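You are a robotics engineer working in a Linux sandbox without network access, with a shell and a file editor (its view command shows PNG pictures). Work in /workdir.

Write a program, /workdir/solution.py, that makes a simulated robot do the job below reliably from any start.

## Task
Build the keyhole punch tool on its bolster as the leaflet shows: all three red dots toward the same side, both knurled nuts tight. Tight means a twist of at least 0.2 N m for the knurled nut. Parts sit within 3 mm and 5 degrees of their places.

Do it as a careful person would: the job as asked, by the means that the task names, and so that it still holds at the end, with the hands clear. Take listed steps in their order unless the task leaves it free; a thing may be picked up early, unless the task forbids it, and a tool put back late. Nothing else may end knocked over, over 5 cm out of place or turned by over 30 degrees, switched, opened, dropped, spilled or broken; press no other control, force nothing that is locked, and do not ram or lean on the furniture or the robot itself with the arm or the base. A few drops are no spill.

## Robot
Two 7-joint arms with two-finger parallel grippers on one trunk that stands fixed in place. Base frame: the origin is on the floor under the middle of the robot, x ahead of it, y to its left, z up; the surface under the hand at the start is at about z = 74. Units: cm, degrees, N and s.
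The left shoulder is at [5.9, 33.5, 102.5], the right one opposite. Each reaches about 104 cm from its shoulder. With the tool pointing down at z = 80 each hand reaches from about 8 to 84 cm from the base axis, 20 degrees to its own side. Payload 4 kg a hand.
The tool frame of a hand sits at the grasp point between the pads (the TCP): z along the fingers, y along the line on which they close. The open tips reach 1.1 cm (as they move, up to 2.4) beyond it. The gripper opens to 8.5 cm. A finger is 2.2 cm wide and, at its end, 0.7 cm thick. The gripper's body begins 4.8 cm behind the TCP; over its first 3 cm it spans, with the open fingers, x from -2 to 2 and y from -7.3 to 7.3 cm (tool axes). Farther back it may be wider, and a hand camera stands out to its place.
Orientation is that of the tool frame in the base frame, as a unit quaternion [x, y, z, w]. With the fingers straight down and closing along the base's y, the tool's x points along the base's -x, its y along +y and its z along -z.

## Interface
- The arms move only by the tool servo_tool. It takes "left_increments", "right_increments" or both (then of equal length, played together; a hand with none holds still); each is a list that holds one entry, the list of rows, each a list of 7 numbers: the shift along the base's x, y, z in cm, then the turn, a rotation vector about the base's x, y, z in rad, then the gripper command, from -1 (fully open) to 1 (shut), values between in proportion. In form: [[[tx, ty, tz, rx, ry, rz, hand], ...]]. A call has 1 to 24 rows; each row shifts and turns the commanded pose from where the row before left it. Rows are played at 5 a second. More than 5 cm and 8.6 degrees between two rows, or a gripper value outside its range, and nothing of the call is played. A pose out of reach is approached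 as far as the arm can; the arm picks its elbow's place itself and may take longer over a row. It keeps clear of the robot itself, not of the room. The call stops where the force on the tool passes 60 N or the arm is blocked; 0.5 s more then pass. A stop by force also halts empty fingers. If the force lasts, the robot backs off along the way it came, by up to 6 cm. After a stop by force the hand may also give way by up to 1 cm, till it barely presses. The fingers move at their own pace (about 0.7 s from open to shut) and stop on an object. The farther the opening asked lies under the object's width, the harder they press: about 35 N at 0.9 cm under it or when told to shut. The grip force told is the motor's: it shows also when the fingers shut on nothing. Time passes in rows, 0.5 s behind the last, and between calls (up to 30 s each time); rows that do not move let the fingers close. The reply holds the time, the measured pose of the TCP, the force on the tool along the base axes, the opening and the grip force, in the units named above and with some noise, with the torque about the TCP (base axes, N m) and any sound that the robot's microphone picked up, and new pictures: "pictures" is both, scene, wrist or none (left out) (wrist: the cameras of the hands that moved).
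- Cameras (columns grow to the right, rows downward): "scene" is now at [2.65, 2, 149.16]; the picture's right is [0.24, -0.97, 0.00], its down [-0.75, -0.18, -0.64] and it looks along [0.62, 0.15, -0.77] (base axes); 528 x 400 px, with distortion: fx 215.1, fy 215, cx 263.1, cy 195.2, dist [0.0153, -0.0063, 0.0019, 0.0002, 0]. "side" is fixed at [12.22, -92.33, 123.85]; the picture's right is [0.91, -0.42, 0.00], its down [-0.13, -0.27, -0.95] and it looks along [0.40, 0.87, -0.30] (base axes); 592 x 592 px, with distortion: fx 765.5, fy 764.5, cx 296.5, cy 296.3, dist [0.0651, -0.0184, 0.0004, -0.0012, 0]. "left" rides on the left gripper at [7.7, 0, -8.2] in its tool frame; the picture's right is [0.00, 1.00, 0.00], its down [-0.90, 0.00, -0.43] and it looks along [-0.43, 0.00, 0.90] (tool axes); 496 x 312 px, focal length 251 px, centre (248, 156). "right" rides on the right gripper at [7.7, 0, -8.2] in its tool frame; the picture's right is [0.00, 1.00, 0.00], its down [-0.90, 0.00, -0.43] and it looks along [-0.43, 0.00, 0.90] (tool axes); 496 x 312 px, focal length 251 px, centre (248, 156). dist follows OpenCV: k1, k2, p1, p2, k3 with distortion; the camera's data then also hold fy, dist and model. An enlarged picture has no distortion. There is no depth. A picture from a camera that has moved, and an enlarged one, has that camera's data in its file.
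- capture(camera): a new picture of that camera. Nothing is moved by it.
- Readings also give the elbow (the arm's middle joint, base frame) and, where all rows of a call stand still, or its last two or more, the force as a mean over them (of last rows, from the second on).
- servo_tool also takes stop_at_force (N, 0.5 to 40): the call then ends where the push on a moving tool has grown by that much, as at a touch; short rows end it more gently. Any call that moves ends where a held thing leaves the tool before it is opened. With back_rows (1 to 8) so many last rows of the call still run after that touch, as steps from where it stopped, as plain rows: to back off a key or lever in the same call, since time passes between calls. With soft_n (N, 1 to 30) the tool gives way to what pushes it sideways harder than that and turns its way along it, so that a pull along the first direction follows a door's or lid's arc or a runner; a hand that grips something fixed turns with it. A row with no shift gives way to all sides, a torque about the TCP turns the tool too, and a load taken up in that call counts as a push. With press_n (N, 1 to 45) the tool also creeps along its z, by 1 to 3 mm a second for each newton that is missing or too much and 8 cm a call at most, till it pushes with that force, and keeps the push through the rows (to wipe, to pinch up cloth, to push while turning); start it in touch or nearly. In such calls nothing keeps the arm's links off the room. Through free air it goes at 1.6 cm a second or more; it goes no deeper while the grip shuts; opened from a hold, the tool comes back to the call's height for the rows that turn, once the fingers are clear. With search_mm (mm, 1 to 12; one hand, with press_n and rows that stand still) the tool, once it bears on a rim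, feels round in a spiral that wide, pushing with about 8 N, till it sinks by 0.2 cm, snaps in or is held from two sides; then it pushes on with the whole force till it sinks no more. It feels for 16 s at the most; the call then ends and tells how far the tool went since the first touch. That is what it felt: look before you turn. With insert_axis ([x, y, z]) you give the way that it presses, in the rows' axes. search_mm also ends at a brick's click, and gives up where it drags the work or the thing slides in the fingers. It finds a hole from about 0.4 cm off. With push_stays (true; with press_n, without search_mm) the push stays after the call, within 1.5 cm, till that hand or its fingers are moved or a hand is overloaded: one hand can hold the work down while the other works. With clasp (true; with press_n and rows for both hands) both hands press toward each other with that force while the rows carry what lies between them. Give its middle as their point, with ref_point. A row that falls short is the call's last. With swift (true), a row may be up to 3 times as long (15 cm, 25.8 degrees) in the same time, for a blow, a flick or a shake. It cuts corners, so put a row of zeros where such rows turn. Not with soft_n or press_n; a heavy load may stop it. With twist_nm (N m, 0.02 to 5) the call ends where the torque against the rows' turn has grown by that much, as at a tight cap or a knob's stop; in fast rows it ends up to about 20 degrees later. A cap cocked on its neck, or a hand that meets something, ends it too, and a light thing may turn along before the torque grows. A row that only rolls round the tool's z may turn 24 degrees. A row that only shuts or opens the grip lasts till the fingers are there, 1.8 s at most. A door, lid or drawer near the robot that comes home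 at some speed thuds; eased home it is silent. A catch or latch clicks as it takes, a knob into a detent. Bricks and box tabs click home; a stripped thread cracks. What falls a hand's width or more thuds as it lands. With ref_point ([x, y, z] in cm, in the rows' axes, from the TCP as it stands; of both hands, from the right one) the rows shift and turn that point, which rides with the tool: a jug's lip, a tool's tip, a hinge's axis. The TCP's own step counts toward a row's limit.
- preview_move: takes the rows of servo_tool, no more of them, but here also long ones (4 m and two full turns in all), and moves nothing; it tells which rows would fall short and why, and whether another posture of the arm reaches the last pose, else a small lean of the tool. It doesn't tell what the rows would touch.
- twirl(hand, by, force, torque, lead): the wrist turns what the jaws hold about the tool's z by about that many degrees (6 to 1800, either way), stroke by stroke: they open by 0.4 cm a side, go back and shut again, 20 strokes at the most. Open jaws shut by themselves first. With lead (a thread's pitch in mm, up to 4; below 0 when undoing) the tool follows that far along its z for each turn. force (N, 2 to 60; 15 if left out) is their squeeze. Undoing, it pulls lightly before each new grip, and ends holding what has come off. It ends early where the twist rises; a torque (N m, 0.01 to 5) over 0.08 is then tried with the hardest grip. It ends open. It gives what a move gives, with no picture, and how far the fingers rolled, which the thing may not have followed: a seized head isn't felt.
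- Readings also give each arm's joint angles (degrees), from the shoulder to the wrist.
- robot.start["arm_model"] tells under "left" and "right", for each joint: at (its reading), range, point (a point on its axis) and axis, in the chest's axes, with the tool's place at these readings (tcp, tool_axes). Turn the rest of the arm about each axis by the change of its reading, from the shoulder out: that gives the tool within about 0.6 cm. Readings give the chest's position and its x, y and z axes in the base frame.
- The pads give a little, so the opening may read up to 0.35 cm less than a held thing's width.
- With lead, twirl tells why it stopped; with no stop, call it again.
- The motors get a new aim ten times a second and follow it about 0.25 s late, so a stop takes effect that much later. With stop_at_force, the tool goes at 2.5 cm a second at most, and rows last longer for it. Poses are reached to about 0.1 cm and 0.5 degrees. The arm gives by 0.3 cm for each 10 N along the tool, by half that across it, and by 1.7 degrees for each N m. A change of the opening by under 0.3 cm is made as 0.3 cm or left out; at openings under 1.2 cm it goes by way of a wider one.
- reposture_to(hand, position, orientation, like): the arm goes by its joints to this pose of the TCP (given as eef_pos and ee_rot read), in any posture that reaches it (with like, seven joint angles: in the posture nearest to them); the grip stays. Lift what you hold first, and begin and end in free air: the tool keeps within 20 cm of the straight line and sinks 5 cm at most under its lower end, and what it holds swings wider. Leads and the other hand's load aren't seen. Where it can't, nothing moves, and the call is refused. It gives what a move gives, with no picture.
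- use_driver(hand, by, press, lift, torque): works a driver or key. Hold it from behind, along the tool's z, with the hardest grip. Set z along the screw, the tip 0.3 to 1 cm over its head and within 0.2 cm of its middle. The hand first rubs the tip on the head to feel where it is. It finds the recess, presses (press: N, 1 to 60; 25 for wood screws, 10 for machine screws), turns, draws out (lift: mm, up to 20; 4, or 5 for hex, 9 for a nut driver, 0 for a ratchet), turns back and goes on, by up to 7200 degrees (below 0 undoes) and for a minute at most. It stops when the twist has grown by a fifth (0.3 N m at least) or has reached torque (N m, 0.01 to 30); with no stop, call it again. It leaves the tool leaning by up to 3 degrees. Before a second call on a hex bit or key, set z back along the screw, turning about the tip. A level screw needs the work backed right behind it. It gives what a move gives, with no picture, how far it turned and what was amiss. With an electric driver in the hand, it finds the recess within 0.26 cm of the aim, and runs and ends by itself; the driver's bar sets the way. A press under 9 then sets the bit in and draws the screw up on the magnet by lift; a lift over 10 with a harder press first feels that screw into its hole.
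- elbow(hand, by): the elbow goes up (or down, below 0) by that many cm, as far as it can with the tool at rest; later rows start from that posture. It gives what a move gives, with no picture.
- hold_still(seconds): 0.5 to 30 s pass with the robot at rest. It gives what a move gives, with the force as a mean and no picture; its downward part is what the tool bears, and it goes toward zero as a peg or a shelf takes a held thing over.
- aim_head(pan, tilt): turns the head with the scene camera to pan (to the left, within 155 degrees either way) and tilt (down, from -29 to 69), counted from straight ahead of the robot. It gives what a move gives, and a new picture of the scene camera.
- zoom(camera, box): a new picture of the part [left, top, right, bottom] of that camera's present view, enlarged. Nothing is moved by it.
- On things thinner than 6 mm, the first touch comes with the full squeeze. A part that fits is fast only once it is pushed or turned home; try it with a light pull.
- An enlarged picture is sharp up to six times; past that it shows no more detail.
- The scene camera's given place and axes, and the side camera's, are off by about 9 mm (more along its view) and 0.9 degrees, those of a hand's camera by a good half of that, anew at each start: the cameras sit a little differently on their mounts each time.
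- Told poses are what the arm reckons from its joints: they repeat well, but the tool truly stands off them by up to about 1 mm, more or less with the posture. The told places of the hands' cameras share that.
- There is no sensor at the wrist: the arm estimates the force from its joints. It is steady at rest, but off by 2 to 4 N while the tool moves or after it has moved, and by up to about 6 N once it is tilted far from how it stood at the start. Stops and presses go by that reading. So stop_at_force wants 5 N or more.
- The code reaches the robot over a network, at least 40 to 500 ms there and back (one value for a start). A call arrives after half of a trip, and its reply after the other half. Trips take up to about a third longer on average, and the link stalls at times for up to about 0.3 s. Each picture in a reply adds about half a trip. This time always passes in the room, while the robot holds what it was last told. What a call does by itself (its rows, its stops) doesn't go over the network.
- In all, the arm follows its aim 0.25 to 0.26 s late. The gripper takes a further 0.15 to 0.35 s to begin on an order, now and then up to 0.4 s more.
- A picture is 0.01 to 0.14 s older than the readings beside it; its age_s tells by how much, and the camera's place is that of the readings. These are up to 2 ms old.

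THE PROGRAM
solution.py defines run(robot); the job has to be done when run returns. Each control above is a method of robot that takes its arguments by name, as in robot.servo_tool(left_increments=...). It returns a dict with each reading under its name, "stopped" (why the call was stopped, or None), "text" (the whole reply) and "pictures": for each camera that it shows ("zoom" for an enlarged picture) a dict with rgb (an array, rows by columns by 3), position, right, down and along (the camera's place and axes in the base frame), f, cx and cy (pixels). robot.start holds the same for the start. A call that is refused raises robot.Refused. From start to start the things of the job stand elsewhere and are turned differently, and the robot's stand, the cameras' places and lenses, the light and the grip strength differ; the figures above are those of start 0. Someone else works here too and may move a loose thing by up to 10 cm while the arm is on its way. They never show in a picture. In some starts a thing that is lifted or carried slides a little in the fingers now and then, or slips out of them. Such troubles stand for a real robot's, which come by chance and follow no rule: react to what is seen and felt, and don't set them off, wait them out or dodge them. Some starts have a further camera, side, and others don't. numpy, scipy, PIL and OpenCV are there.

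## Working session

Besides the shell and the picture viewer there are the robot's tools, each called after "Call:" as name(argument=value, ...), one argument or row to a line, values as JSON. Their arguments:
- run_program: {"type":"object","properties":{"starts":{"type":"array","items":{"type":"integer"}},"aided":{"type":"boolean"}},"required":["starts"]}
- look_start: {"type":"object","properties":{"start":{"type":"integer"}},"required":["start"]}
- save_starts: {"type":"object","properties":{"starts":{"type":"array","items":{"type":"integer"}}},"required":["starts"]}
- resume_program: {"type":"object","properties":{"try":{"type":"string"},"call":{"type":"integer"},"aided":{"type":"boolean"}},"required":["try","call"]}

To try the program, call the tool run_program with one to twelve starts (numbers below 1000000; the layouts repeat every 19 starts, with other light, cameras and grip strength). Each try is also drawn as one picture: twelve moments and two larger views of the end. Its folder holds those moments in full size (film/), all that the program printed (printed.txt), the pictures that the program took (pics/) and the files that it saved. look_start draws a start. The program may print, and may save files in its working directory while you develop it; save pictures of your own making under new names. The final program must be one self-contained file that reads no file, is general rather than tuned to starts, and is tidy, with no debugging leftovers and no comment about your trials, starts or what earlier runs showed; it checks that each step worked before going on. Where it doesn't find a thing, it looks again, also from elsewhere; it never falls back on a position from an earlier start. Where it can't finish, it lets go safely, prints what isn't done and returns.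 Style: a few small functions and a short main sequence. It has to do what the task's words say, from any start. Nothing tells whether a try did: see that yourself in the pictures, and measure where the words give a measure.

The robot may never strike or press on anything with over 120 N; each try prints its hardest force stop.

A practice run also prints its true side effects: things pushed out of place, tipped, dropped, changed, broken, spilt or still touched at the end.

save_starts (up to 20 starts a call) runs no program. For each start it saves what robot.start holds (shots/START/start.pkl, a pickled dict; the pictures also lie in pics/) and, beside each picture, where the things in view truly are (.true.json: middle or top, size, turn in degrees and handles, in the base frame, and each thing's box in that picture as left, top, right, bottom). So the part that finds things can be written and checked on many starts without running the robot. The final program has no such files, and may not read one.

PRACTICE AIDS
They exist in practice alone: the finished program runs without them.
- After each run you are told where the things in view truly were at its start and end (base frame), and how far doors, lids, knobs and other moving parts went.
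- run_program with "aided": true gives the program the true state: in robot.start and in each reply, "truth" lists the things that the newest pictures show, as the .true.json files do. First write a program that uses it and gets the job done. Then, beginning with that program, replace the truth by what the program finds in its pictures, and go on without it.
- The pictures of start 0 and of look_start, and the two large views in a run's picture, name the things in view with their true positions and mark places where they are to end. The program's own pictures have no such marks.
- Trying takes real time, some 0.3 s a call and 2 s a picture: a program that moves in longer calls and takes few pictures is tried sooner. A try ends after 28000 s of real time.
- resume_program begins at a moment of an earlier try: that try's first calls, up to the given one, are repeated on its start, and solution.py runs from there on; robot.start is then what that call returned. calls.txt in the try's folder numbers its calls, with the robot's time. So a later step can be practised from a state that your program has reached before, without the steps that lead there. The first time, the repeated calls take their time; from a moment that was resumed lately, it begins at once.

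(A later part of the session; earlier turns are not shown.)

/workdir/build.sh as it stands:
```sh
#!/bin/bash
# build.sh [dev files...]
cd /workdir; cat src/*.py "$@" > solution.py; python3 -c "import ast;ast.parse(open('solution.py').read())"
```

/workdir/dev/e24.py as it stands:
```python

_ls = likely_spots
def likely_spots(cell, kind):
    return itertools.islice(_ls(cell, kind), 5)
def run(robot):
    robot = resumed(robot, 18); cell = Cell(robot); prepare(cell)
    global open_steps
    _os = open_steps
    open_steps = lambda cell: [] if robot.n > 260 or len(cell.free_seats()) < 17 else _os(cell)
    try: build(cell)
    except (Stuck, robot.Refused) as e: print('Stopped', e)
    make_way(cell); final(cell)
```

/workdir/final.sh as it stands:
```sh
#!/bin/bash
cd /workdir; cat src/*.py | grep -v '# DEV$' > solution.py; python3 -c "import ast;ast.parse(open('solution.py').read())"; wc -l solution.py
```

```bash
cd /workdir && cat src/e_plan.py src/g_search.py
```

```text
# ---------------------------------------------------------------- planning

TILTS = (0, 7.5, 15, 22.5, 30, 36, 45, 54)
HANDY = np.array([50, 0])  # where both hands work with ease


@dataclass
class Goal:
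    """Where a part is to be set, how far it slides in to get there, and the thing that takes it."""
    pose: np.ndarray
    depth: float = 0.0
    base: Thing = None
    seat: Seat = None


@dataclass
class Plan:
    """How a part is moved: the tool's pose on the part, and the part's poses before and after."""
    cost: float
    arm: Arm
    width: float
    opening: float
    grasp: np.ndarray
    start: np.ndarray
    goal: Goal


def gaps(kind, pose, things):
    """How far a body stays from the bench and from each thing near it."""
    hull = apply(pose, kind.hull)
    found = [hull[:, 2].min() - BENCH]
    for thing in things:
        if length(hull - thing.place).min() < np.hypot(thing.kind.radius, thing.kind.height) + 3:
            found.append(min(gap_to(hull, thing.kind.solids, thing.pose).min(),
                             gap_to(apply(thing.pose, thing.kind.hull), kind.solids, pose).min()))
    return np.array(found)


def strain(arm, pose, rise):
    """How awkward this tool pose, and the way up from it, is for the arm; infinite if out of reach."""
    if -pose[2, 2] < np.cos(np.radians(56)):
        return np.inf
    stretch = [length(wrist_of(above(pose, height)) - arm.shoulder) for height in (0, rise)]
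    lean, roll = length(lean_and_yaw(pose)[0]), abs(arm.roll(pose) - 180)
    off_bench = wrist_of(pose)[0] < 24 or not min(-55, pose[1, 3] - 2) < wrist_of(pose)[1] < max(45, pose[1, 3] + 2)
    if max(stretch) > ARM_REACH or min(stretch) < 27 or roll > 155 or off_bench or arm.bend(above(pose, rise)) > 104:
        return np.inf
    return lean / 10 + (roll / 150) ** 2 + max(0, max(stretch) - 68) / 5


def crowding(pose, opening, things):
    """How close the hand comes to other things in this pose; infinite if it would touch one."""
    room = gaps(gripper(opening), pose, things)
    return 4 * (np.maximum(0, 0.8 - room) ** 2).sum() if room.min() > 0.04 else np.inf


def alike(kind, pose):
    """The poses in which the part looks and serves the same."""
    return [pose @ turn(Z, angle) for angle in range(0, 360, kind.period or 15)]


def grasp_pose(tips, tilt, width):
    """The tool's pose on the part. Tilted about their closing line, the fingers take it with their lower corners."""
    side = np.sign(tilt)
    corner = tips @ DOWN @ shift(-side * max(0, 1.1 - abs(tilt) / 30))
    return corner @ turn(Y, tilt) @ shift(1.1 * side, 0, -tip_reach(width))


def easiest(arm, kind, grasp, opening, goals, things):
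    """The cost of the goal that, in one of its turns, is easiest with this grasp, and that goal."""
    options = [replace(goal, pose=pose) for goal in goals for pose in alike(kind, goal.pose)]
    best = np.inf, None
    for cost, goal in sorted(((strain(arm, g.pose @ grasp, max(8, g.depth + 5)), g) for g in options), key=FIRST):
        if cost >= best[0]:
            break
        best = min(best, (cost + crowding(goal.pose @ grasp, opening, things), goal), key=FIRST)
    return best


def plan_move(arms, kind, start, goals, things, tilts=TILTS):
    """The easiest way for one hand to bring a part from start to one of the goals, or None."""
    flips = (0,) if kind.period == ROUND and abs(start[2, 2]) > 0.9 else (0, 180)
    choices = (holds(kind, start), 1.0), (spare_holds(kind, start), 0.5)
    for (ways, finger_room), tilt in itertools.product(choices, tilts):
        plans = []
        for arm, way, flip, lean in itertools.product(arms, ways, flips, {-tilt, tilt}):
            grasp = grasp_pose(way.tips @ turn(Z, flip), lean, way.width)
            opening = min(way.width + finger_room, FULL_OPENING)
            taking, begin = easiest(arm, kind, grasp, opening, [Goal(start)], things)
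            leaving, end = easiest(arm, kind, grasp, opening, goals if begin else [], things)
            if end:
                cost = taking + leaving + 3 * (way.width + 1 - opening)
                plans.append(Plan(cost, arm, way.width, opening, grasp, begin.pose, end))
        if plans:
            return min(plans, key=lambda plan: plan.cost)
    return None


def plan_pick(arms, kind, pose, things, tilts=TILTS):
    return plan_move(arms, kind, pose, [Goal(pose)], things, tilts)


def ways_out(arms, part, things, tried):
    """Shifts along the bench that bring the part into the open; first those after which it can be gripped.

    Spots that were tried before come last. What would roll away goes sideways by a short stroke only.
    """
    def repeats(way):
        return sum(length(apply(part.pose, part.kind.middle) + way - spot) < 0.8 * length(way) for spot in tried)

    def cramped(way):
        rooms = np.concatenate([gaps(part.kind, shift(*(share * way + 0.3 * Z)) @ part.pose, things)
                                for share in np.linspace(0.15, 1, 6)])
        return (np.maximum(0, 3 - rooms) ** 2 + 50 * (rooms < 0)).sum() + 2 * length((part.place + way)[:2] - HANDY)

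    rolls = part.kind.period == ROUND and abs(part.pose[2, 2]) < 0.7
    along = bearing(part.pose[:3, 2 if rolls else np.argmax(np.ptp(part.kind.hull, axis=0))])
    ways = []
    for stroke, spacing in ((4, 180), (8, 180), (1.5, 18)) if rolls else ((4, 18), (8, 18)):
        around = [stroke * turn(Z, along + aside)[:3, 0] for aside in range(0, 360, spacing)]
        ways += sorted(around, key=lambda way: (repeats(way), cramped(way)))[:4]
    return sorted(ways, key=lambda way: (
        repeats(way), not plan_pick(arms, part.kind, shift(*way) @ part.pose, things), cramped(way)))


def plan_drag(arms, part, way, things):
    """The cost, the arm and the tool's pose for drawing the part that way under the shut finger tips."""
    plumb = apply(part.pose, holds(part.kind, part.pose)[0].tips[:3, 3]) + np.outer(np.arange(6, 0, -0.05), Z)
    top = plumb[np.argmin(np.maximum(0, gap_to(plumb, part.kind.solids, part.pose)))]
    options = []
    for arm, tilt, yaw, ahead in itertools.product(arms, range(-30, 31, 10), range(0, 360, 30), (0, 0.5)):
        tool = grasp_pose(shift(*(top + ahead * unit(way))) @ turn(Z, yaw), tilt, 0)
        cost = sum(strain(arm, pose, 6) + crowding(pose, 0, things) for pose in (tool, shift(*way) @ tool))
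        options.append((cost + ahead, arm, tool))
    return min(options, key=FIRST)


def route(arm, goal, things):
    """Tool poses up to goal, high enough for the hand and its load to pass over everything."""
    bodies = [Thing(gripper(round(max(arm.opening, arm.width), 1)), np.eye(4))] + [arm.load] * bool(arm.load)
    for height in np.arange(BENCH + 10, BENCH + 36, 1.5):
        up, over = (above(pose, max(0, height - pose[2, 3])) for pose in (arm.aim, goal))
        way = arm.sweep(up, over)
        rooms = (gaps(body.kind, pose @ body.pose, things) for pose in way for body in bodies)
        if all(room[0] > 6.5 and room.min() > 1.8 for room in rooms):
            break
    return line(arm.aim, up) + way + line(over, goal) + [goal] * 2


def travel(arm, goal, things):
    """Brings the tool to goal; if its joints hold it up, the arm starts afresh from its resting posture."""
    if arm.play(route(arm, goal, things)) or (arm.flipped and not arm.load):
        log('HELD UP', arm.joints)  # DEV
        off_end = turn(Z, arm.roll_sense * (np.clip(arm.joints[-1], -150, 150) - arm.joints[-1]))
        arm.move(above(arm.aim @ off_end, max(0, BENCH + 30 - arm.aim[2, 3])))
        arm.unwind()
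        if arm.play(route(arm, goal, things)):
            raise Trouble("the arm was held up on its way")
    if abs(arm.joints[2]) > 35:
        arm.read(arm.robot.elbow(hand=arm.side, by=20))
        arm.play([arm.aim] * 2)


# ---------------------------------------------------------------- searching for a part that has gone


def strays(cell, kind):
    """The spots at which the head camera sees something of the part's colour that was not there at first."""
    tiles = overview(cell)[1]
    sign = 1 if kind.colour == "brass" else -1
    now, first = sign * yellowness(tiles), sign * cell.first_look
    change = np.nan_to_num(now - np.maximum(first, np.nanmedian(first)))
    for thing in cell.besides(cell.tray):
        change.flat[hidden(BENCH_GRID.reshape(-1, 3), tiles[0].eye, thing.kind.solids, thing.pose, 0.4)] = 0
    change = ndimage.gaussian_filter(np.maximum(change, 0), 1.5)
    peaks = (change == ndimage.maximum_filter(change, 41)) & (change > 2.5)
    log('strays', BENCH_GRID[peaks][:, :2].round().tolist(), change[peaks])  # DEV
    return BENCH_GRID[peaks][np.argsort(-change[peaks])[:4]]


def likely_spots(cell, kind):
    """Where to look, and for which ways of lying: where the part was last had, then where the bench has changed,
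    then there again for a part that is wedged at any angle, and last all over the bench.
    """
    usual = tipped(kind, (0, 45, *[75] * (kind is PILLAR), *kind.tumbles))
    yield cell.last_had, usual
    changed = strays(cell, kind)
    yield from ((spot, usual) for spot in changed)
    tilts = range(15, 180, 15) if kind.period == ROUND else range(30, 180, 30)
    wedged = [turn(Y, tilt) @ turn(Z, side) for tilt in tilts for side in range(0, kind.period or 1, 45)]
    yield from ((spot, wedged) for spot in (cell.last_had, *changed[:1]))
    everywhere = BENCH_GRID[20::45, 25::45].reshape(-1, 3)
    yield from ((spot, usual) for spot in sorted(everywhere, key=lambda spot: length(spot - cell.last_had)))


def look_round(cell, spot, radius, rolls):
    """Views of the spot from several sides, by the hand that is nearer to it."""
    arm = min(cell.arms, key=lambda arm: length(spot - arm.shoulder))
    make_way(cell, arm)
    arm.opening = FULL_OPENING
    out, height, views = (spot - arm.shoulder)[:2], radius + 5, []
    lean = np.degrees(np.arcsin(np.clip((length(out) - 62) / (WRIST_BACK + height), 0, 0.7)))
    for roll in rolls:
        lowest = shift(*spot) @ turn(Z, bearing(out)) @ turn(Y, -lean) @ shift(z=height) @ turn(Z, roll) @ DOWN
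        for pose in (above(lowest, rise) for rise in range(0, 12, 2)):
            if strain(arm, pose, 0) < np.inf and gaps(gripper(FULL_OPENING), pose, cell.things).min() > 2:
                travel(arm, pose, cell.things)
                views.append(arm.look(spot[None], radius + 1))
                break
    return views


def lying_guesses(cell, views, kind, ways, spot, radius):
    """The likeliest poses near the spot in which the part rests, in one of these ways, on the bench or on things."""
    floors = {BENCH} | {round(t.place[2] + t.kind.face, 1) for t in cell.things if t.kind.radius > 5 and upright(t.pose)
                        and t.kind.solids[0].side_gap(apply(inverse(t.pose), spot)) < radius + kind.size}
    near, alone, together = cell.near(spot, radius + kind.size + 4), [], []
    for view, way, floor in itertools.product(views, ways, floors):
        for pose in rough_matches([view], kind, resting(kind, way, [*spot[:2], floor]), radius, 4):
            if gaps(kind, pose, near).min() > -1.3:
                alone.append((judge([view], kind, pose, near, (6,), ASKEW)[1], pose, unit(view.eye - pose[:3, 3])))
                together.append((judge(views, kind, pose, near, (6,), ASKEW)[1] * odds(views, kind, pose, near), pose))
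    return [pose for _, pose in sorted(together, key=FIRST)[-8:]] + [
        shift(*nearer * ray) @ pose for _, pose, ray in sorted(alone, key=FIRST)[-12:] for nearer in (-1.2, 0, 1.2)]


def lodged_guesses(kind, hollow):
    """The poses in which the part is wholly or partly in a seat or socket, or cocked in its mouth."""
    mouth = above(hollow.pose, hollow.depth - 0.6)
    poses = [above(hollow.pose, height) for height in np.arange(0, hollow.depth + 0.5, 0.6)]
    poses += [turned_over(kind, mouth, turn(Z, side)[:3, 0], angle)
              for side in range(0, 360, 45) for angle in (30, 55) if kind.size < 2.3]
    return [way for pose in poses for way in both_ways(kind, pose)]


def odds(views, kind, pose, near, hollows=()):
    """How likely the part is to be in this pose, by the room and the support that it has there and by its colour."""
    offsets = [apply(inverse(hollow.pose) @ pose, kind.middle) - kind.middle for hollow in hollows]
    lodged = any(length(offset[:2]) < 0.7 and offset[2] > -0.25 - THREAD * (kind is NUT) for offset in offsets)
    if not lodged and overlaps(kind, pose, near):
        return 0.0
    floats = gaps(kind, pose, [thing for thing in near if thing.kind is not LEAFLET]).min() > 0.45
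    if floats or not colour_fits(views, kind, pose, near):
        return 0.65
    return 1.2 if kind.colour == "grey" and kind.radius < 5 and amid_wood(views, kind, pose, ()) else 1.0


def right_way_up(views, kind, pose, others):
    """Of the pose and its twins, which are turned over but look much the same, the one that explains most edges."""
    def evidence(match):
        return (match[1] - FAIR) * sum(len(outline(kind, match[0], view.eye, 0.1)) for view in views)

    twins = [pose] + [turned_over(kind, pose, axis, 180) for axis in (X, Y, Z)]
    return max((judge(views, kind, twin, others) for twin in twins), key=evidence)


def inspect(cell, kind, ways, spot, radius, rolls):
    """How the part might lie within radius of the spot, best match first. Its neighbours are measured anew."""
    views = look_round(cell, spot, radius + kind.size, rolls)
    if len(views) < 2:
        return []
    near, found = cell.near(spot, radius + kind.size + 4), []
    for part in set(near) & set(cell.loose()):
        pose, share = judge(views, part.kind, part.pose, cell.besides(part), (12, 6, 3))
        part.pose = pose if share > 0.6 else part.pose
    for view in views:
        explain(view, near)
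    hollows = sockets(cell, kind, cell.things) + [cell.goal(seat) for seat in cell.free_seats() if seat.kind is kind]
    hollows = [hollow for hollow in hollows if abs(hollow.pose[:3, 3] - spot)[:2].max() < radius + 1]
    guesses = lying_guesses(cell, views, kind, ways, spot, radius) + sum((lodged_guesses(kind, h) for h in hollows), [])
    for guess, (spread, likelihood) in itertools.product(guesses, ((LEVEL, 1), (ASKEW, 0.93))):
        pose, share = judge(views, kind, guess, near, (12, 6, 3), spread)
        found.append((pose, share * likelihood * odds(views, kind, pose, near, hollows)))
    found.sort(key=lambda match: -match[1])
    if found and 180 in kind.tumbles:
        found[0] = right_way_up(views, kind, found[0][0], near)[0], found[0][1]
    if found: log('inspect', spot, radius, len(views), *[f'{apply(p, kind.middle).round(1)}{p[2, :3].round(2)} {s:.2f}' for p, s in found[:1] + [m for m in found if m[0][2, 2] * found[0][0][2, 2] < -.5 or m[0][:3, 2] @ found[0][0][:3, 2] < .7 or length((m[0] - found[0][0])[:3, 3]) > 2][:1]])  # DEV
    for view in views: snap(f'insp{radius}', view, [(kind, found[0][0] if found else shift(*spot))], near, spot)  # DEV
    return found


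def search(cell, kind):
    """Looks for a part with the hands' cameras, first widely, then closely at what resembles it.

    A poor match, or one that has led nowhere before, is only believed once the likelier spots showed nothing better.
    At the unlikely spots, where other things may resemble the part, it takes a good match.
    """
    tried, best = [], (None, 0)
    for count, (spot, ways) in enumerate(likely_spots(cell, kind)):
        likelihood = 1 if count < 11 else 0.65
        for guess, likeness in inspect(cell, kind, ways, spot, 8, (110, 250)):
            middle = apply(guess, kind.middle)
            fresh = all(length(middle - other) > 1.5 or sought is not ways for other, sought in tried)
            if likeness > max(FAIR, best[1] - 0.12) and fresh:
                tried.append((middle, ways))
                doubt = 0.8 ** max(0, sum(length(middle - other) < 0.7 for other in cell.finds) - 1)
                closer = inspect(cell, kind, ways, middle, 2, (300, 180, 60))
                best = best_of([best] + [(pose, share * doubt * likelihood) for pose, share in closer])
        if best[1] > max(FAIR + 0.02, SURE - 0.05 * count):
            log('FOUND', kind.name, apply(best[0], kind.middle), best[0][:3, 2], round(best[1], 2), truth_of(kind))  # DEV
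            cell.finds.append(apply(best[0], kind.middle))
            return Thing(kind, best[0])
    raise Stuck(f"a {kind.name} is not to be found")
```

```bash
cd /workdir && cat src/h_steps.py
```

```text
# ---------------------------------------------------------------- handling

TIGHT = 0.2   # N m
KNURL = 1.22  # radius of a nut's rim


def look_closely(cell, part, plan):
    """Brings the open fingers just over the part and measures its pose from there."""
    arm, kind, others = plan.arm, part.kind, cell.besides(part)
    make_way(cell, arm)
    arm.opening = FULL_OPENING
    travel(arm, backed(plan.start @ plan.grasp, 8), cell.things)
    view = arm.look(apply(plan.start, kind.hull), 2.5)
    pose, share = best_of(judge([view], kind, pose, others)
                          for pose in [plan.start] + scan([view], kind, plan.start, 1.5, 10, 0.06, 3))
    log('look1', (pose - plan.start)[:3, 3], rotation_between(plan.start, pose), round(share, 2)); p1 = pose  # DEV
    snap('look1', view, [(kind, pose)], others)  # DEV
    if share > FAIR:
        arm.opening = plan.opening
        arm.move(backed(pose @ plan.grasp, 4))
        view = arm.look(apply(pose, kind.hull))
        pose, share = judge([view], kind, pose, others, spread=(0.2, 0.2, 0.03, 0.2, 0.2, 2))
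        log('look2', (pose - p1)[:3, 3], rotation_between(p1, pose), round(share, 2), pose[:3, 3])  # DEV
        snap('look2', view, [(kind, pose)], others)  # DEV
    if share <= FAIR:
        raise Trouble(f"the {kind.name} is not where it was seen")
    part.pose = pose


def feel_down(arm, goal, beyond=0.0):
    """Lowers the tool gently until it bears on something; tells whether it got down to goal."""
    for _ in range(2):
        arm.move(above(goal, -beyond), 0.4, stop_at_force=8)
        if arm.pose[2, 3] < goal[2, 3] + 0.2:
            return True
    return False


def pick(cell, part, plan):
    """Takes the part and lifts it a little."""
    arm = plan.arm
    look_closely(cell, part, plan)
    grasp = part.pose @ plan.grasp
    if not feel_down(arm, grasp):
        raise Trouble(f"the fingers met something beside the {part.kind.name}")
    arm.grip(plan.width - 1)
    if abs(arm.width - plan.width) > 0.4:
        raise Trouble(f"the fingers missed the {part.kind.name}")
    off = (inverse(arm.pose) @ grasp)[:3, 3]
    arm.load = Thing(part.kind, shift(off[0], 0, off[2]) @ inverse(plan.grasp))
    arm.move(above(arm.aim, 3.5), 1)


def correction(arm, things, around, others):
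    """The small move that lays the things, as one body, on what the hand sees around these points."""
    view, pivot = arm.look(around, 4), shift(*around.mean(0))

    def match(x, y):
        def moved(step):
            return shift(x, y) @ pivot @ nudge(step) @ inverse(pivot)

        step, share = fit(lambda s: [(view, view.pose, t.kind, moved(s) @ t.pose) for t in things],
                          (0.2, 0.2, 0.05, 0.1, 0.1, 0.7), (10, 5, 3), [t for t in others if t not in things])
        return moved(step), share - 0.1 * np.hypot(x, y)

    move, share = best_of(match(x, y) for x, y in [(0, 0), *itertools.product(pair(0.2), repeat=2)])
    log('base', (move @ pivot - pivot)[:3, 3], rotation_between(np.eye(4), move), round(share, 2)); snap('base', view, [(t.kind, move @ t.pose) for t in things], [t for t in others if t not in things])  # DEV
    return move if share > 0.3 else np.eye(4)


def held_pose(view, kind, expected, tool):
    """Where the held part is: as expected, slid down, or swung about the pads, if that fits clearly better."""
    pads = shift(*apply(tool, 1.8 * Z)) @ turn(Z, bearing(tool[:3, 1]) - 90)

    def shown(pose):
        return max(1, len(Trace(view, view.pose, kind, pose, (), 1).points))

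    def match(guess, spread, handicap):
        pose, share = refine([view], kind, guess, spread, (8, 5, 3), pivot=pads)
        return pose, share * min(1, shown(pose) / shown(expected)) - handicap

    kept = match(expected, (0.1, 0.04, 0.04, 0.4, 0.7, 0.4), 0)
    slid = best_of(match(above(expected, -drop), (0.02, 0.04, 0.3, 0.4, 0.7, 0.4), 0.05) for drop in (0.3, 0.6, 0.9))
    swung = best_of(match(pads @ shift(x, 0, z) @ turn(Y, pitch) @ inverse(pads) @ expected,
                          (0.15, 0.04, 0.15, 0.4, 8, 0.4), 0.1)
                    for x, z, pitch in itertools.product((-0.3, 0, 0.3), (-0.3, 0, 0.3), (-10, 0, 10)))
    log('held', *[f'{(p - expected)[:3, 3]} {s:.2f}' for p, s in (kept, slid, swung)], round(length(rotation_between(expected, swung[0])), 1))  # DEV
    return best_of([kept, slid, swung])[0]


def measure_load(arm):
    """Finds how the part sits in the fingers by now."""
    kind = arm.load.kind
    view = arm.look(apply(arm.pose @ arm.load.pose, kind.hull), 0.8)
    pose = held_pose(view, kind, arm.pose @ arm.load.pose, arm.pose)
    snap('held', view, [(kind, pose)], [], arm.pose, arm.pose @ arm.load.pose)  # DEV
    arm.load.pose = inverse(arm.pose) @ pose
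    return Thing(kind, pose)


def work_in(arm, goal, depth):
    """Slides the load into its seat, feeling round for the opening where it catches; tells whether it is home."""
    arm.move(above(goal, depth + 0.4), 1, stop_at_force=10)
    if feel_down(arm, goal, 0.3):
        return True
    for circle in (2, 4) if depth else ():
        arm.play([arm.aim] * 3, press_n=12, search_mm=circle, insert_axis=[0, 0, -1])
        log('searched', (arm.pose - goal)[:3, 3])  # DEV
        if arm.pose[2, 3] < goal[2, 3] + 0.25:
            break
    return arm.pose[2, 3] < goal[2, 3] + 0.45


def let_go(arm, rise):
    arm.load = None
    arm.grip(min(max(arm.width + 0.8, arm.opening), FULL_OPENING))
    arm.move(backed(arm.aim, rise), 1.5)


def put(cell, arm, part, goal):
    """Sets the held part down at the goal and lets go; tells whether it got there."""
    others = cell.besides(part)
    for _ in range(3):
        travel(arm, above(goal.pose @ inverse(arm.load.pose), goal.depth + 2), others)
        load, target = measure_load(arm), goal.pose
        if goal.base:
            target = correction(arm, [goal.base], apply(target, part.kind.hull), others + [load]) @ target
        tool = target @ inverse(arm.load.pose)
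        if work_in(arm, tool, goal.depth):
            log('home', (arm.pose - tool)[:3, 3])  # DEV
            part.pose = target
            let_go(arm, max(goal.depth, part.kind.height) + 3)
            return True
        arm.move(above(arm.aim, tool[2, 3] + goal.depth + 2 - arm.aim[2, 3]), 1)
    return False


def put_back(cell, arm, part):
    """Empties the hand after a mishap and lifts it clear."""
    with suppress(Trouble):
        if arm.load:
            sunk = gaps(part.kind, part.pose, cell.things).min() < -0.5
            if put(cell, arm, part, Goal(part.pose, 2.5 * sunk)):
                return
            feel_down(arm, part.pose @ inverse(arm.load.pose))
    let_go(arm, 6)


def transfer(cell, part, plan):
    """Moves the part as planned. If it does not go in, it is put back; after any mishap its place is forgotten."""
    log('=====', part.kind.name, 'to seat' if plan.goal.seat else 'aside', plan.goal.pose[:3, 3], plan.arm.side, round(plan.cost, 1), round(plan.width, 1), 'up', round(plan.start[2, 2], 1), round(plan.goal.pose[2, 2], 1), 'lean', *[round(np.degrees(np.arcsin((p @ plan.grasp)[2, 0]))) for p in (plan.start, plan.goal.pose)])  # DEV
    try:
        pick(cell, part, plan)
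        if not put(cell, plan.arm, part, plan.goal):
            raise Trouble(f"the {part.kind.name} does not go into its place")
    except (Trouble, cell.robot.Refused):
        cell.forget(part, part.pose if plan.arm.load else plan.arm.pose)
        put_back(cell, plan.arm, part)
        raise
    if part.kind in PLATES and not upright(part.pose):
        cell.forget(part, part.pose)
    elif not plan.goal.base:
        part.pose = resting(part.kind, part.pose, [*apply(part.pose, part.kind.middle)[:2], BENCH])


def stations(cell, part, angle, drop=0.0):
    """Groups of goals at which the part, tipped by this angle, can be left for a while; the handiest first."""
    kind, others, groups = part.kind, cell.besides(part), []
    spots = np.array([(x, y, BENCH + drop) for x in (43, 50, 57, 64) for y in range(-35, 36, 7)])
    room = np.min([gap_to(spots + Z, thing.kind.solids, thing.pose) for thing in others], 0)
    yaws = range(0, 360 if angle % 180 else kind.period or 1, 45)
    for spot in spots[np.argsort(0.1 * length(spots[:, :2] - HANDY) - np.minimum(room, 9))]:
        poses = [resting(kind, turn(Z, yaw) @ way, spot) for yaw in yaws for way in tipped(kind, [angle])]
        goals = [Goal(pose) for pose in poses if all(gaps(kind, pose, others)[1:] > 2.5)]
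        groups += [goals] * bool(goals)
        if len(groups) == 4:
            break
    return [sockets(cell, kind, others)] * (kind in TRAY_HOLES and not angle) + groups


def relay(cell, part, goals):
    """The move to the goals or, if no hand can do that at once, to a free place on the way; None if there is none."""
    kind = part.kind
    plan = partial(plan_move, cell.arms, kind, things=cell.besides(part))
    direct = goals and plan(part.pose, goals)
    if direct:
        return direct
    angle = min((0, *kind.tumbles), key=lambda angle: abs(np.cos(np.radians(angle)) - part.pose[2, 2]))
    for group in stations(cell, part, angle):
        detours = [plan(part.pose, [goal]) for goal in group] if plan(part.pose, group) else []
        for detour in sorted(filter(None, detours), key=lambda detour: detour.cost):
            if not goals or plan(detour.goal.pose, goals):
                return detour
    return None


def next_move(cell, part, goals):
    """The next move on the part's way to the goals, or None; without goals, one that merely sets it aside.

    A tumbled part is first stood up, a quarter turn at a time. A plate is leant over so far that it settles flat.
    """
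    if upright(part.pose) or not goals:
        return relay(cell, part, goals)
    if part.kind in TRAY_HOLES:
        holes, *free = stations(cell, part, 0)
        return holes and relay(cell, part, holes) or relay(cell, part, sum(free, []))
    angle = 90 if part.pose[2, 2] < -0.7 else 45 * (part.kind in PLATES)
    return relay(cell, part, sum(stations(cell, part, angle, 0.4 * (part.kind not in PLATES)), []))


def blockers(cell, part):
    """The loose parts that keep the fingers from the part."""
    plan = plan_pick(cell.arms, part.kind, part.pose, set(cell.things) - set(cell.loose()))
    return [other for other in cell.loose()
            if plan and other is not part and crowding(plan.start @ plan.grasp, plan.opening, [other]) == np.inf]


def drag(cell, part):
    """Draws a part that cannot be gripped where it lies a little into the open; it is then looked for anew."""
    cell.forget(part, part.pose)
    for way in ways_out(cell.arms, part, cell.things, cell.drags):
        cost, arm, tool = plan_drag(cell.arms, part, way, cell.things)
        if cost < np.inf:
            log('DRAG', part.kind.name, part.place, way, arm.side, round(cost, 1), tool[:3, 2])  # DEV
            cell.drags += [apply(part.pose, part.kind.middle) + share * way for share in (0, 1)]
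            make_way(cell, arm)
            arm.opening = 0
            travel(arm, above(tool, 4), cell.things + [part])
            if feel_down(arm, above(tool, 0.2)):
                arm.stroke(way, 10)
            arm.move(above(arm.aim, 3), 1.5)
            return


def sits(kind, pose, goal):
    """Whether a part in this pose is home at the goal."""
    offsets = (apply(pose, kind.hull) - apply(home, kind.hull) for home in alike(kind, goal.pose))
    return any(length(off[:, :2]).max() < 0.45 and off[:, 2].max() < 0.25 for off in offsets)


def check_seated(cell, arm, part, goal):
    """Looks whether the part sits in its place; if that is not plain, it will be looked for."""
    others = cell.besides(part)
    view = arm.look(apply(part.pose, part.kind.hull), 1)
    pose, share = judge([view], part.kind, part.pose, others, spread=(0.15, 0.15, 0.03, 0.3, 0.3, 1))
    log('done', (pose - part.pose)[:3, 3], rotation_between(part.pose, pose), round(share, 2)); snap('done', view, [(part.kind, pose)], others)  # DEV
    if share < (FAIR if part.kind.radius > 5 else SURE) or not sits(part.kind, pose, goal):
        cell.forget(part, part.pose)
        raise Trouble(f"the {part.kind.name} does not sit in its place")
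    part.pose, part.seat = goal.pose, goal.seat


def advance(cell, seat):
    """Makes the next move toward filling the seat; what lies loose on the bolster comes first."""
    for kind in HOLDS:
        while cell.missing(kind):
            cell.things.append(search(cell, kind))
    goal, bolster = cell.goal(seat), cell.bolster
    parts = sorted((part for part in cell.loose() if part.kind is seat.kind),
                   key=lambda part: part.place @ (bolster.place - goal.pose[:3, 3]))
    for part in parts:
        if sits(part.kind, part.pose, goal):
            part.pose, part.seat = above(goal.pose, min(0, part.place[2] - goal.pose[2, 3])), seat
            return
    astray = [part for part in cell.loose() if BOLSTER.solids[0].side_gap(apply(inverse(bolster.pose), part.place)) < 0]
    wanted = astray or parts
    for part in itertools.chain(wanted, (other for part in wanted for other in blockers(cell, part))):
        plan = next_move(cell, part, [goal] * (part in parts))
        if plan:
            transfer(cell, part, plan)
            if plan.goal.seat:
                check_seated(cell, plan.arm, part, plan.goal)
            return
    drag(cell, wanted[0])


def slack(cell, nut):
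    """How far the nut still has to go down its thread."""
    return max(0.0, float(nut.place[2] - cell.goal(nut.seat).pose[2, 3]) + THREAD)


def hover(cell, part):
    """Brings the open fingers plumb over a fitted part; returns the arm and the tool's pose for gripping it."""
    plan = plan_pick(cell.arms, part.kind, part.pose, cell.besides(part), tilts=[0])
    if not plan:
        raise Stuck(f"no hand can get at the {part.kind.name}")
    arm, tool = plan.arm, plan.start @ plan.grasp
    make_way(cell, arm)
    arm.opening = plan.opening
    travel(arm, above(tool, part.kind.height + 4), cell.things)
    return arm, tool


def straddle(arm, tool, part):
    """Lowers the open fingers round the part."""
    if not feel_down(arm, tool):
        let_go(arm, 6)
        raise Trouble(f"the fingers met something beside the {part.kind.name}")


def screw_down(cell, nut, beyond, squeeze):
    """Turns the nut till it stops, by its slack and this angle at most; returns the arm, which waits over it."""
    arm, tool = hover(cell, nut)
    tool = correction(arm, [nut, cell.goal(nut.seat).base], apply(nut.pose, NUT.hull), cell.things) @ tool
    straddle(arm, tool, nut)
    limit, turned, stopped = 360 * slack(cell, nut) / PITCH + beyond, 0, None
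    while turned < limit - 10 and not stopped:
        reply = cell.robot.twirl(hand=arm.side, by=min(limit - turned, 1800), lead=10 * PITCH, force=squeeze,
                                 torque=2 * TIGHT)
        arm.read(reply)
        turned, stopped = turned + max(reply["fingers rolled"], 10), reply["stopped"]
    log('nut', nut.place, arm.side, turned, stopped)  # DEV
    arm.aim, arm.opening = arm.pose, max(arm.width, arm.opening)
    arm.move(above(arm.aim, 3), 1.5)
    arm.move(arm.aim @ turn(Z, -arm.roll_sense * arm.joints[-1]))
    arm.play(arm.sweep(arm.aim, above(tool, 3)))
    nut.pose = above(nut.pose, -min(turned / 360 * PITCH, slack(cell, nut)))
    if slack(cell, nut) > 0.25 or "nothing" in str(stopped):
        cell.forget(nut, nut.pose)
        raise Trouble(f"a nut could not be screwed down ({stopped})")
    return arm


def thumb(arm, nut):
    """Turns the nut on like a thumb: the shut finger tips press on its rim and stroke along it, ever harder.

    That twists more than a grip can. The force against a stroke tells the twist; two strokes have to reach it.
    """
    rim = shift(*nut.place) @ turn(Z, bearing(arm.shoulder - nut.place)) @ shift(KNURL, 0, NUT.height) @ turn(Y, 16)
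    start, way = rim @ shift(0.1, 0.7, tip_reach(0)) @ turn(Z, 90) @ DOWN, -rim[:3, 1]
    arm.grip(0)
    arm.play(arm.sweep(arm.aim, above(start, 3)))
    felt = [(0, 0)]
    for reach in (2.1, 2.4, 2.7, 3) * 3:
        arm.move(above(start, 1))
        pose, force = arm.stroke(reach * way, 43)
        felt.append((-force @ way * KNURL / 100, (pose - start)[:3, 3] @ rim[:3, 2]))
        log('nut stroke', arm.side, reach, force, (inverse(start) @ pose)[:3, 3], np.array(felt[-1]))  # DEV
        twist, proud = sorted(felt)[-2]
        if twist > 1.5 * TIGHT:
            break
    arm.move(above(start, 5))
    if proud > 0.25:
        nut.pose = above(nut.pose, min(proud, THREAD))
        raise Trouble("a nut is not down yet")
    if twist < TIGHT:
        raise Trouble("a nut does not get tight")
    print(f"A nut is tight, at about {twist:.2f} N m.")


def tighten(cell):
    """Runs both nuts down, so that the shank plate stays level, and then tightens them."""
    nuts = [thing for thing in cell.things if thing.kind is NUT and thing not in cell.tight]
    cell.square = False
    for nut in nuts:
        if slack(cell, nut) > PITCH:
            screw_down(cell, nut, 0, 15)
    for nut in reversed(nuts):
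        thumb(screw_down(cell, nut, 540, 60), nut)
        cell.tight.append(nut)


def square_up(cell):
    """Looks whether the punch plate is in the middle of its play on the pillars; if not, it is moved there."""
    plate = next(thing for thing in cell.things if thing.kind is PUNCH_PLATE)
    arm, tool = hover(cell, plate)
    points = apply(plate.pose, plate.kind.hull)
    actual, wanted = (correction(arm, [thing], points, cell.things) for thing in (plate, cell.bolster))
    cell.square = length(apply(actual, points) - apply(wanted, points)).max() < 0.16
    if not cell.square:
        straddle(arm, actual @ tool, plate)
        arm.grip(HOLDS[PUNCH_PLATE][0].width - 1)
        goal = wanted @ inverse(actual) @ arm.pose
        for _ in range(3):
            arm.move(goal @ inverse(arm.pose) @ arm.aim)
        let_go(arm, 9)


# ---------------------------------------------------------------- the job


def open_steps(cell):
    """What is still to do, in the leaflet's order, as pairs of a name and a function."""
    return ([("finding the parts", survey)] * (cell.first_look is None)
            + [("fitting a " + seat.kind.name, partial(advance, seat=seat)) for seat in cell.free_seats()]
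            + [("centring the punch plate", square_up)] * (not cell.square)
            + [("tightening the nuts", tighten)] * (len(cell.tight) < 2))


def build(cell):
    """Works at the first open step until none is left; after a mishap it tries again."""
    tries = Counter()
    while steps := open_steps(cell):
        name, step = steps[0]
        tries[name, len(steps)] += 1
        if tries[name, len(steps)] > 12:
            raise Stuck(f"{name} does not succeed")
        try:
            with logged(cell):  # DEV
                step(cell)  # DEV
            continue  # DEV
            step(cell)
        except (Trouble, cell.robot.Refused) as mishap:
            print(f"Trying again, as {mishap}.")


def run(robot):
    robot = Spy(robot)  # DEV
    cell = Cell(robot)
    prepare(cell)  # DEV
    try:
        build(cell)
    except (Stuck, robot.Refused) as reason:
        print(f"Stopped, as {reason}. Not done: {', '.join(name for name, _ in open_steps(cell))}.")
    with suppress(Stuck, robot.Refused):
        make_way(cell)
    final(cell)  # DEV
```

```bash
cd /workdir && ./build.sh dev/log.py dev/e24.py && wc -l solution.py
```

```text
1839 solution.py
```

Call:
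resume_program(
  try="056_start94",
  call=59,
  aided=true,
)

```text
start 94: the program ran to its end; ended at 582 s after 129 calls; force stops 0; side effects: none; picture: runs/058_start94/film.png
truly, at the start (base frame, cm): keyhole die middle [52.0, -25.3, 77.9], turned -89.0 degrees; keyhole punch middle [46.9, -30.2, 76.5], turned 59.0 degrees; stripper plate middle [39.0, 5.9, 74.4], turned -81.0 degrees; punch plate middle [41.3, 27.0, 75.9], turned -1.0 degrees; shank plate middle [68.0, 42.6, 75.9], turned 38.0 degrees; guide pillar middle [66.2, -13.4, 79.0], turned -89.0 degrees; round die middle [51.8, -13.7, 77.9], turned -89.0 degrees; stock guide middle [75.5, -6.0, 74.5], turned 87.0 degrees; die spring middle [59.0, -13.5, 78.3], turned -89.0 degrees; round punch middle [77.7, -2.0, 76.5], turned 53.0 degrees; guide pillar middle [66.3, -19.2, 79.0], turned -89.0 degrees; round die middle [51.9, -19.5, 77.9], turned -89.0 degrees; stock guide middle [70.4, 1.8, 74.5], turned -36.0 degrees; die spring middle [59.1, -19.3, 78.3], turned -89.0 degrees; round punch middle [73.9, -9.8, 76.5], turned -59.0 degrees; knurled nut middle [52.1, -31.1, 77.4], turned -89.0 degrees
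truly, at the end (base frame, cm): keyhole die middle [58.0, 4.5, 76.5], turned -90.0 degrees; keyhole punch middle [46.9, -30.2, 76.5], turned 59.0 degrees; stripper plate middle [39.0, 5.9, 74.4], turned -81.0 degrees; punch plate middle [41.3, 27.0, 75.9], turned -1.0 degrees; shank plate middle [68.0, 42.6, 75.9], turned 38.0 degrees; guide pillar middle [66.2, -13.4, 79.0], turned -89.0 degrees; round die middle [51.8, -13.7, 77.9], turned -89.0 degrees; stock guide middle [75.5, -6.0, 74.5], turned 87.0 degrees; die spring middle [59.0, -13.5, 78.3], turned -89.0 degrees; round punch middle [77.7, -2.0, 76.5], turned 53.0 degrees; guide pillar middle [66.3, -19.2, 79.0], turned -89.0 degrees; round die middle [51.9, -19.5, 77.9], turned -89.0 degrees; stock guide middle [70.4, 1.8, 74.5], turned -36.0 degrees; die spring middle [59.1, -19.3, 78.3], turned -89.0 degrees; round punch middle [73.9, -9.8, 76.5], turned -59.0 degrees; knurled nut middle [52.1, -31.1, 77.4], turned -89.0 degrees
```

```bash
cd /workdir && grep -E "inspect|FOUND|=====|TROUBLE|DRAG|^done" runs/058_start94/log.txt; cat runs/058_start94/printed.txt; ls runs | tail -3
```

```text
inspect [57.98  4.51 75.5 ] 8 2 [57.7  4.3 77.6][-0.88 -0.47 -0.07] 0.40 [57.7  3.1 78.5][-0.2   0.98  0.04] 0.37
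inspect [57.66  4.3  77.59] 2 3 [57.6  4.3 77. ][-0.17  0.98 -0.03] 0.27 [57.2  3.1 77.9][ 0.99 -0.07 -0.09] 0.18
inspect [57.98  4.51 75.5 ] 8 2 [57.7  4.2 77.5][ 0.72  0.69 -0.01] 0.59 [57.9  4.2 77.5][ 0.72 -0.69  0.02] 0.55
inspect [57.71  4.17 77.55] 2 3 [57.7  4.1 77.6][-0.72 -0.7  -0.  ] 0.59 [57.9  4.  78.3][-0.04 -0.51 -0.86] 0.18
FOUND keyhole die [57.74  4.13 77.58] [ 1. -0. -0.] 0.59 [([57.7, 4.2, 77.6], 90, -90.0)]
===== keyhole die aside [65.1 28.  75.3] left 7.2 2.2 up -0.0 0.0 lean 15 -29
===== keyhole die aside [57.  21.  74.4] left 10.2 3.4 up 0.0 1.0 lean 45 -45
===== keyhole die to seat [57.98  4.51 75.4 ] left 1.5 2.6 up 1.0 1.0 lean 0 0
done [0.02 0.01 0.  ] [-0.    0.03  0.1 ] 0.92
056_start97
057_start94
058_start94
```

View /workdir/runs/058_start94/film.png

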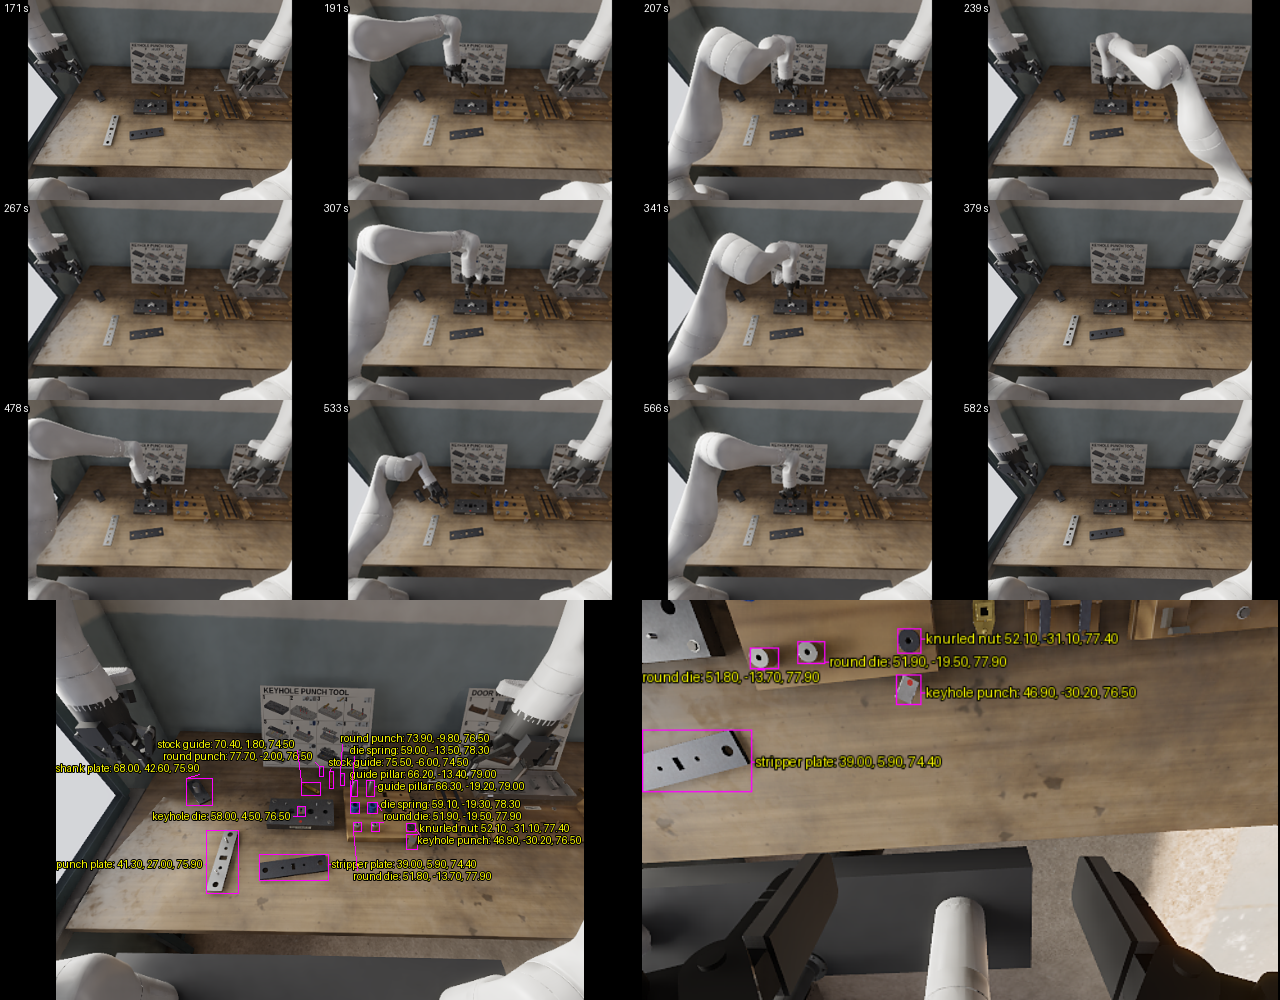

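```bash
cd /workdir && ./final.sh && awk 'length>120' solution.py; grep -nE "log\(|snap\(|DEV|open\(|pickle|truth" solution.py; python3 -m pyflakes solution.py 2>&1 | head; rm -rf src_059; cp -r src src_059; cp solution.py solution_059.py; md5sum solution.py solution_059.py; sed -n 1,40p solution.py
```

```text
1737 solution.py
python3.13: No module named pyflakes
2466f3ef65eadb2faf8f7bedffb8b62e  solution.py
2466f3ef65eadb2faf8f7bedffb8b62e  solution_059.py
"""Builds the keyhole punch tool on its bolster, step by step as the leaflet shows.

Lengths are in cm and angles in degrees. A pose is a 4x4 matrix in the base frame. Parts are found
by laying the edges of their models over the pictures, on the bench and again in the fingers.
"""
import itertools
from collections import Counter, deque
from contextlib import suppress
from dataclasses import dataclass, replace
from functools import cached_property, lru_cache, partial
from operator import itemgetter

import cv2
import numpy as np
from scipy import fft, ndimage
from scipy.optimize import least_squares
from scipy.spatial.transform import Rotation

# ---------------------------------------------------------------- poses

X, Y, Z = np.eye(3)
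FIRST = itemgetter(0)


def shift(x=0.0, y=0.0, z=0.0):
    pose = np.eye(4)
    pose[:3, 3] = x, y, z
    return pose


def turn(axis, degrees):
    pose = np.eye(4)
    pose[:3, :3] = cv2.Rodrigues(np.radians(degrees) * np.asarray(axis, float))[0]
    return pose


def frame(axes, origin):
    pose = shift(*origin)
    pose[:3, :3] = axes
    return pose
```

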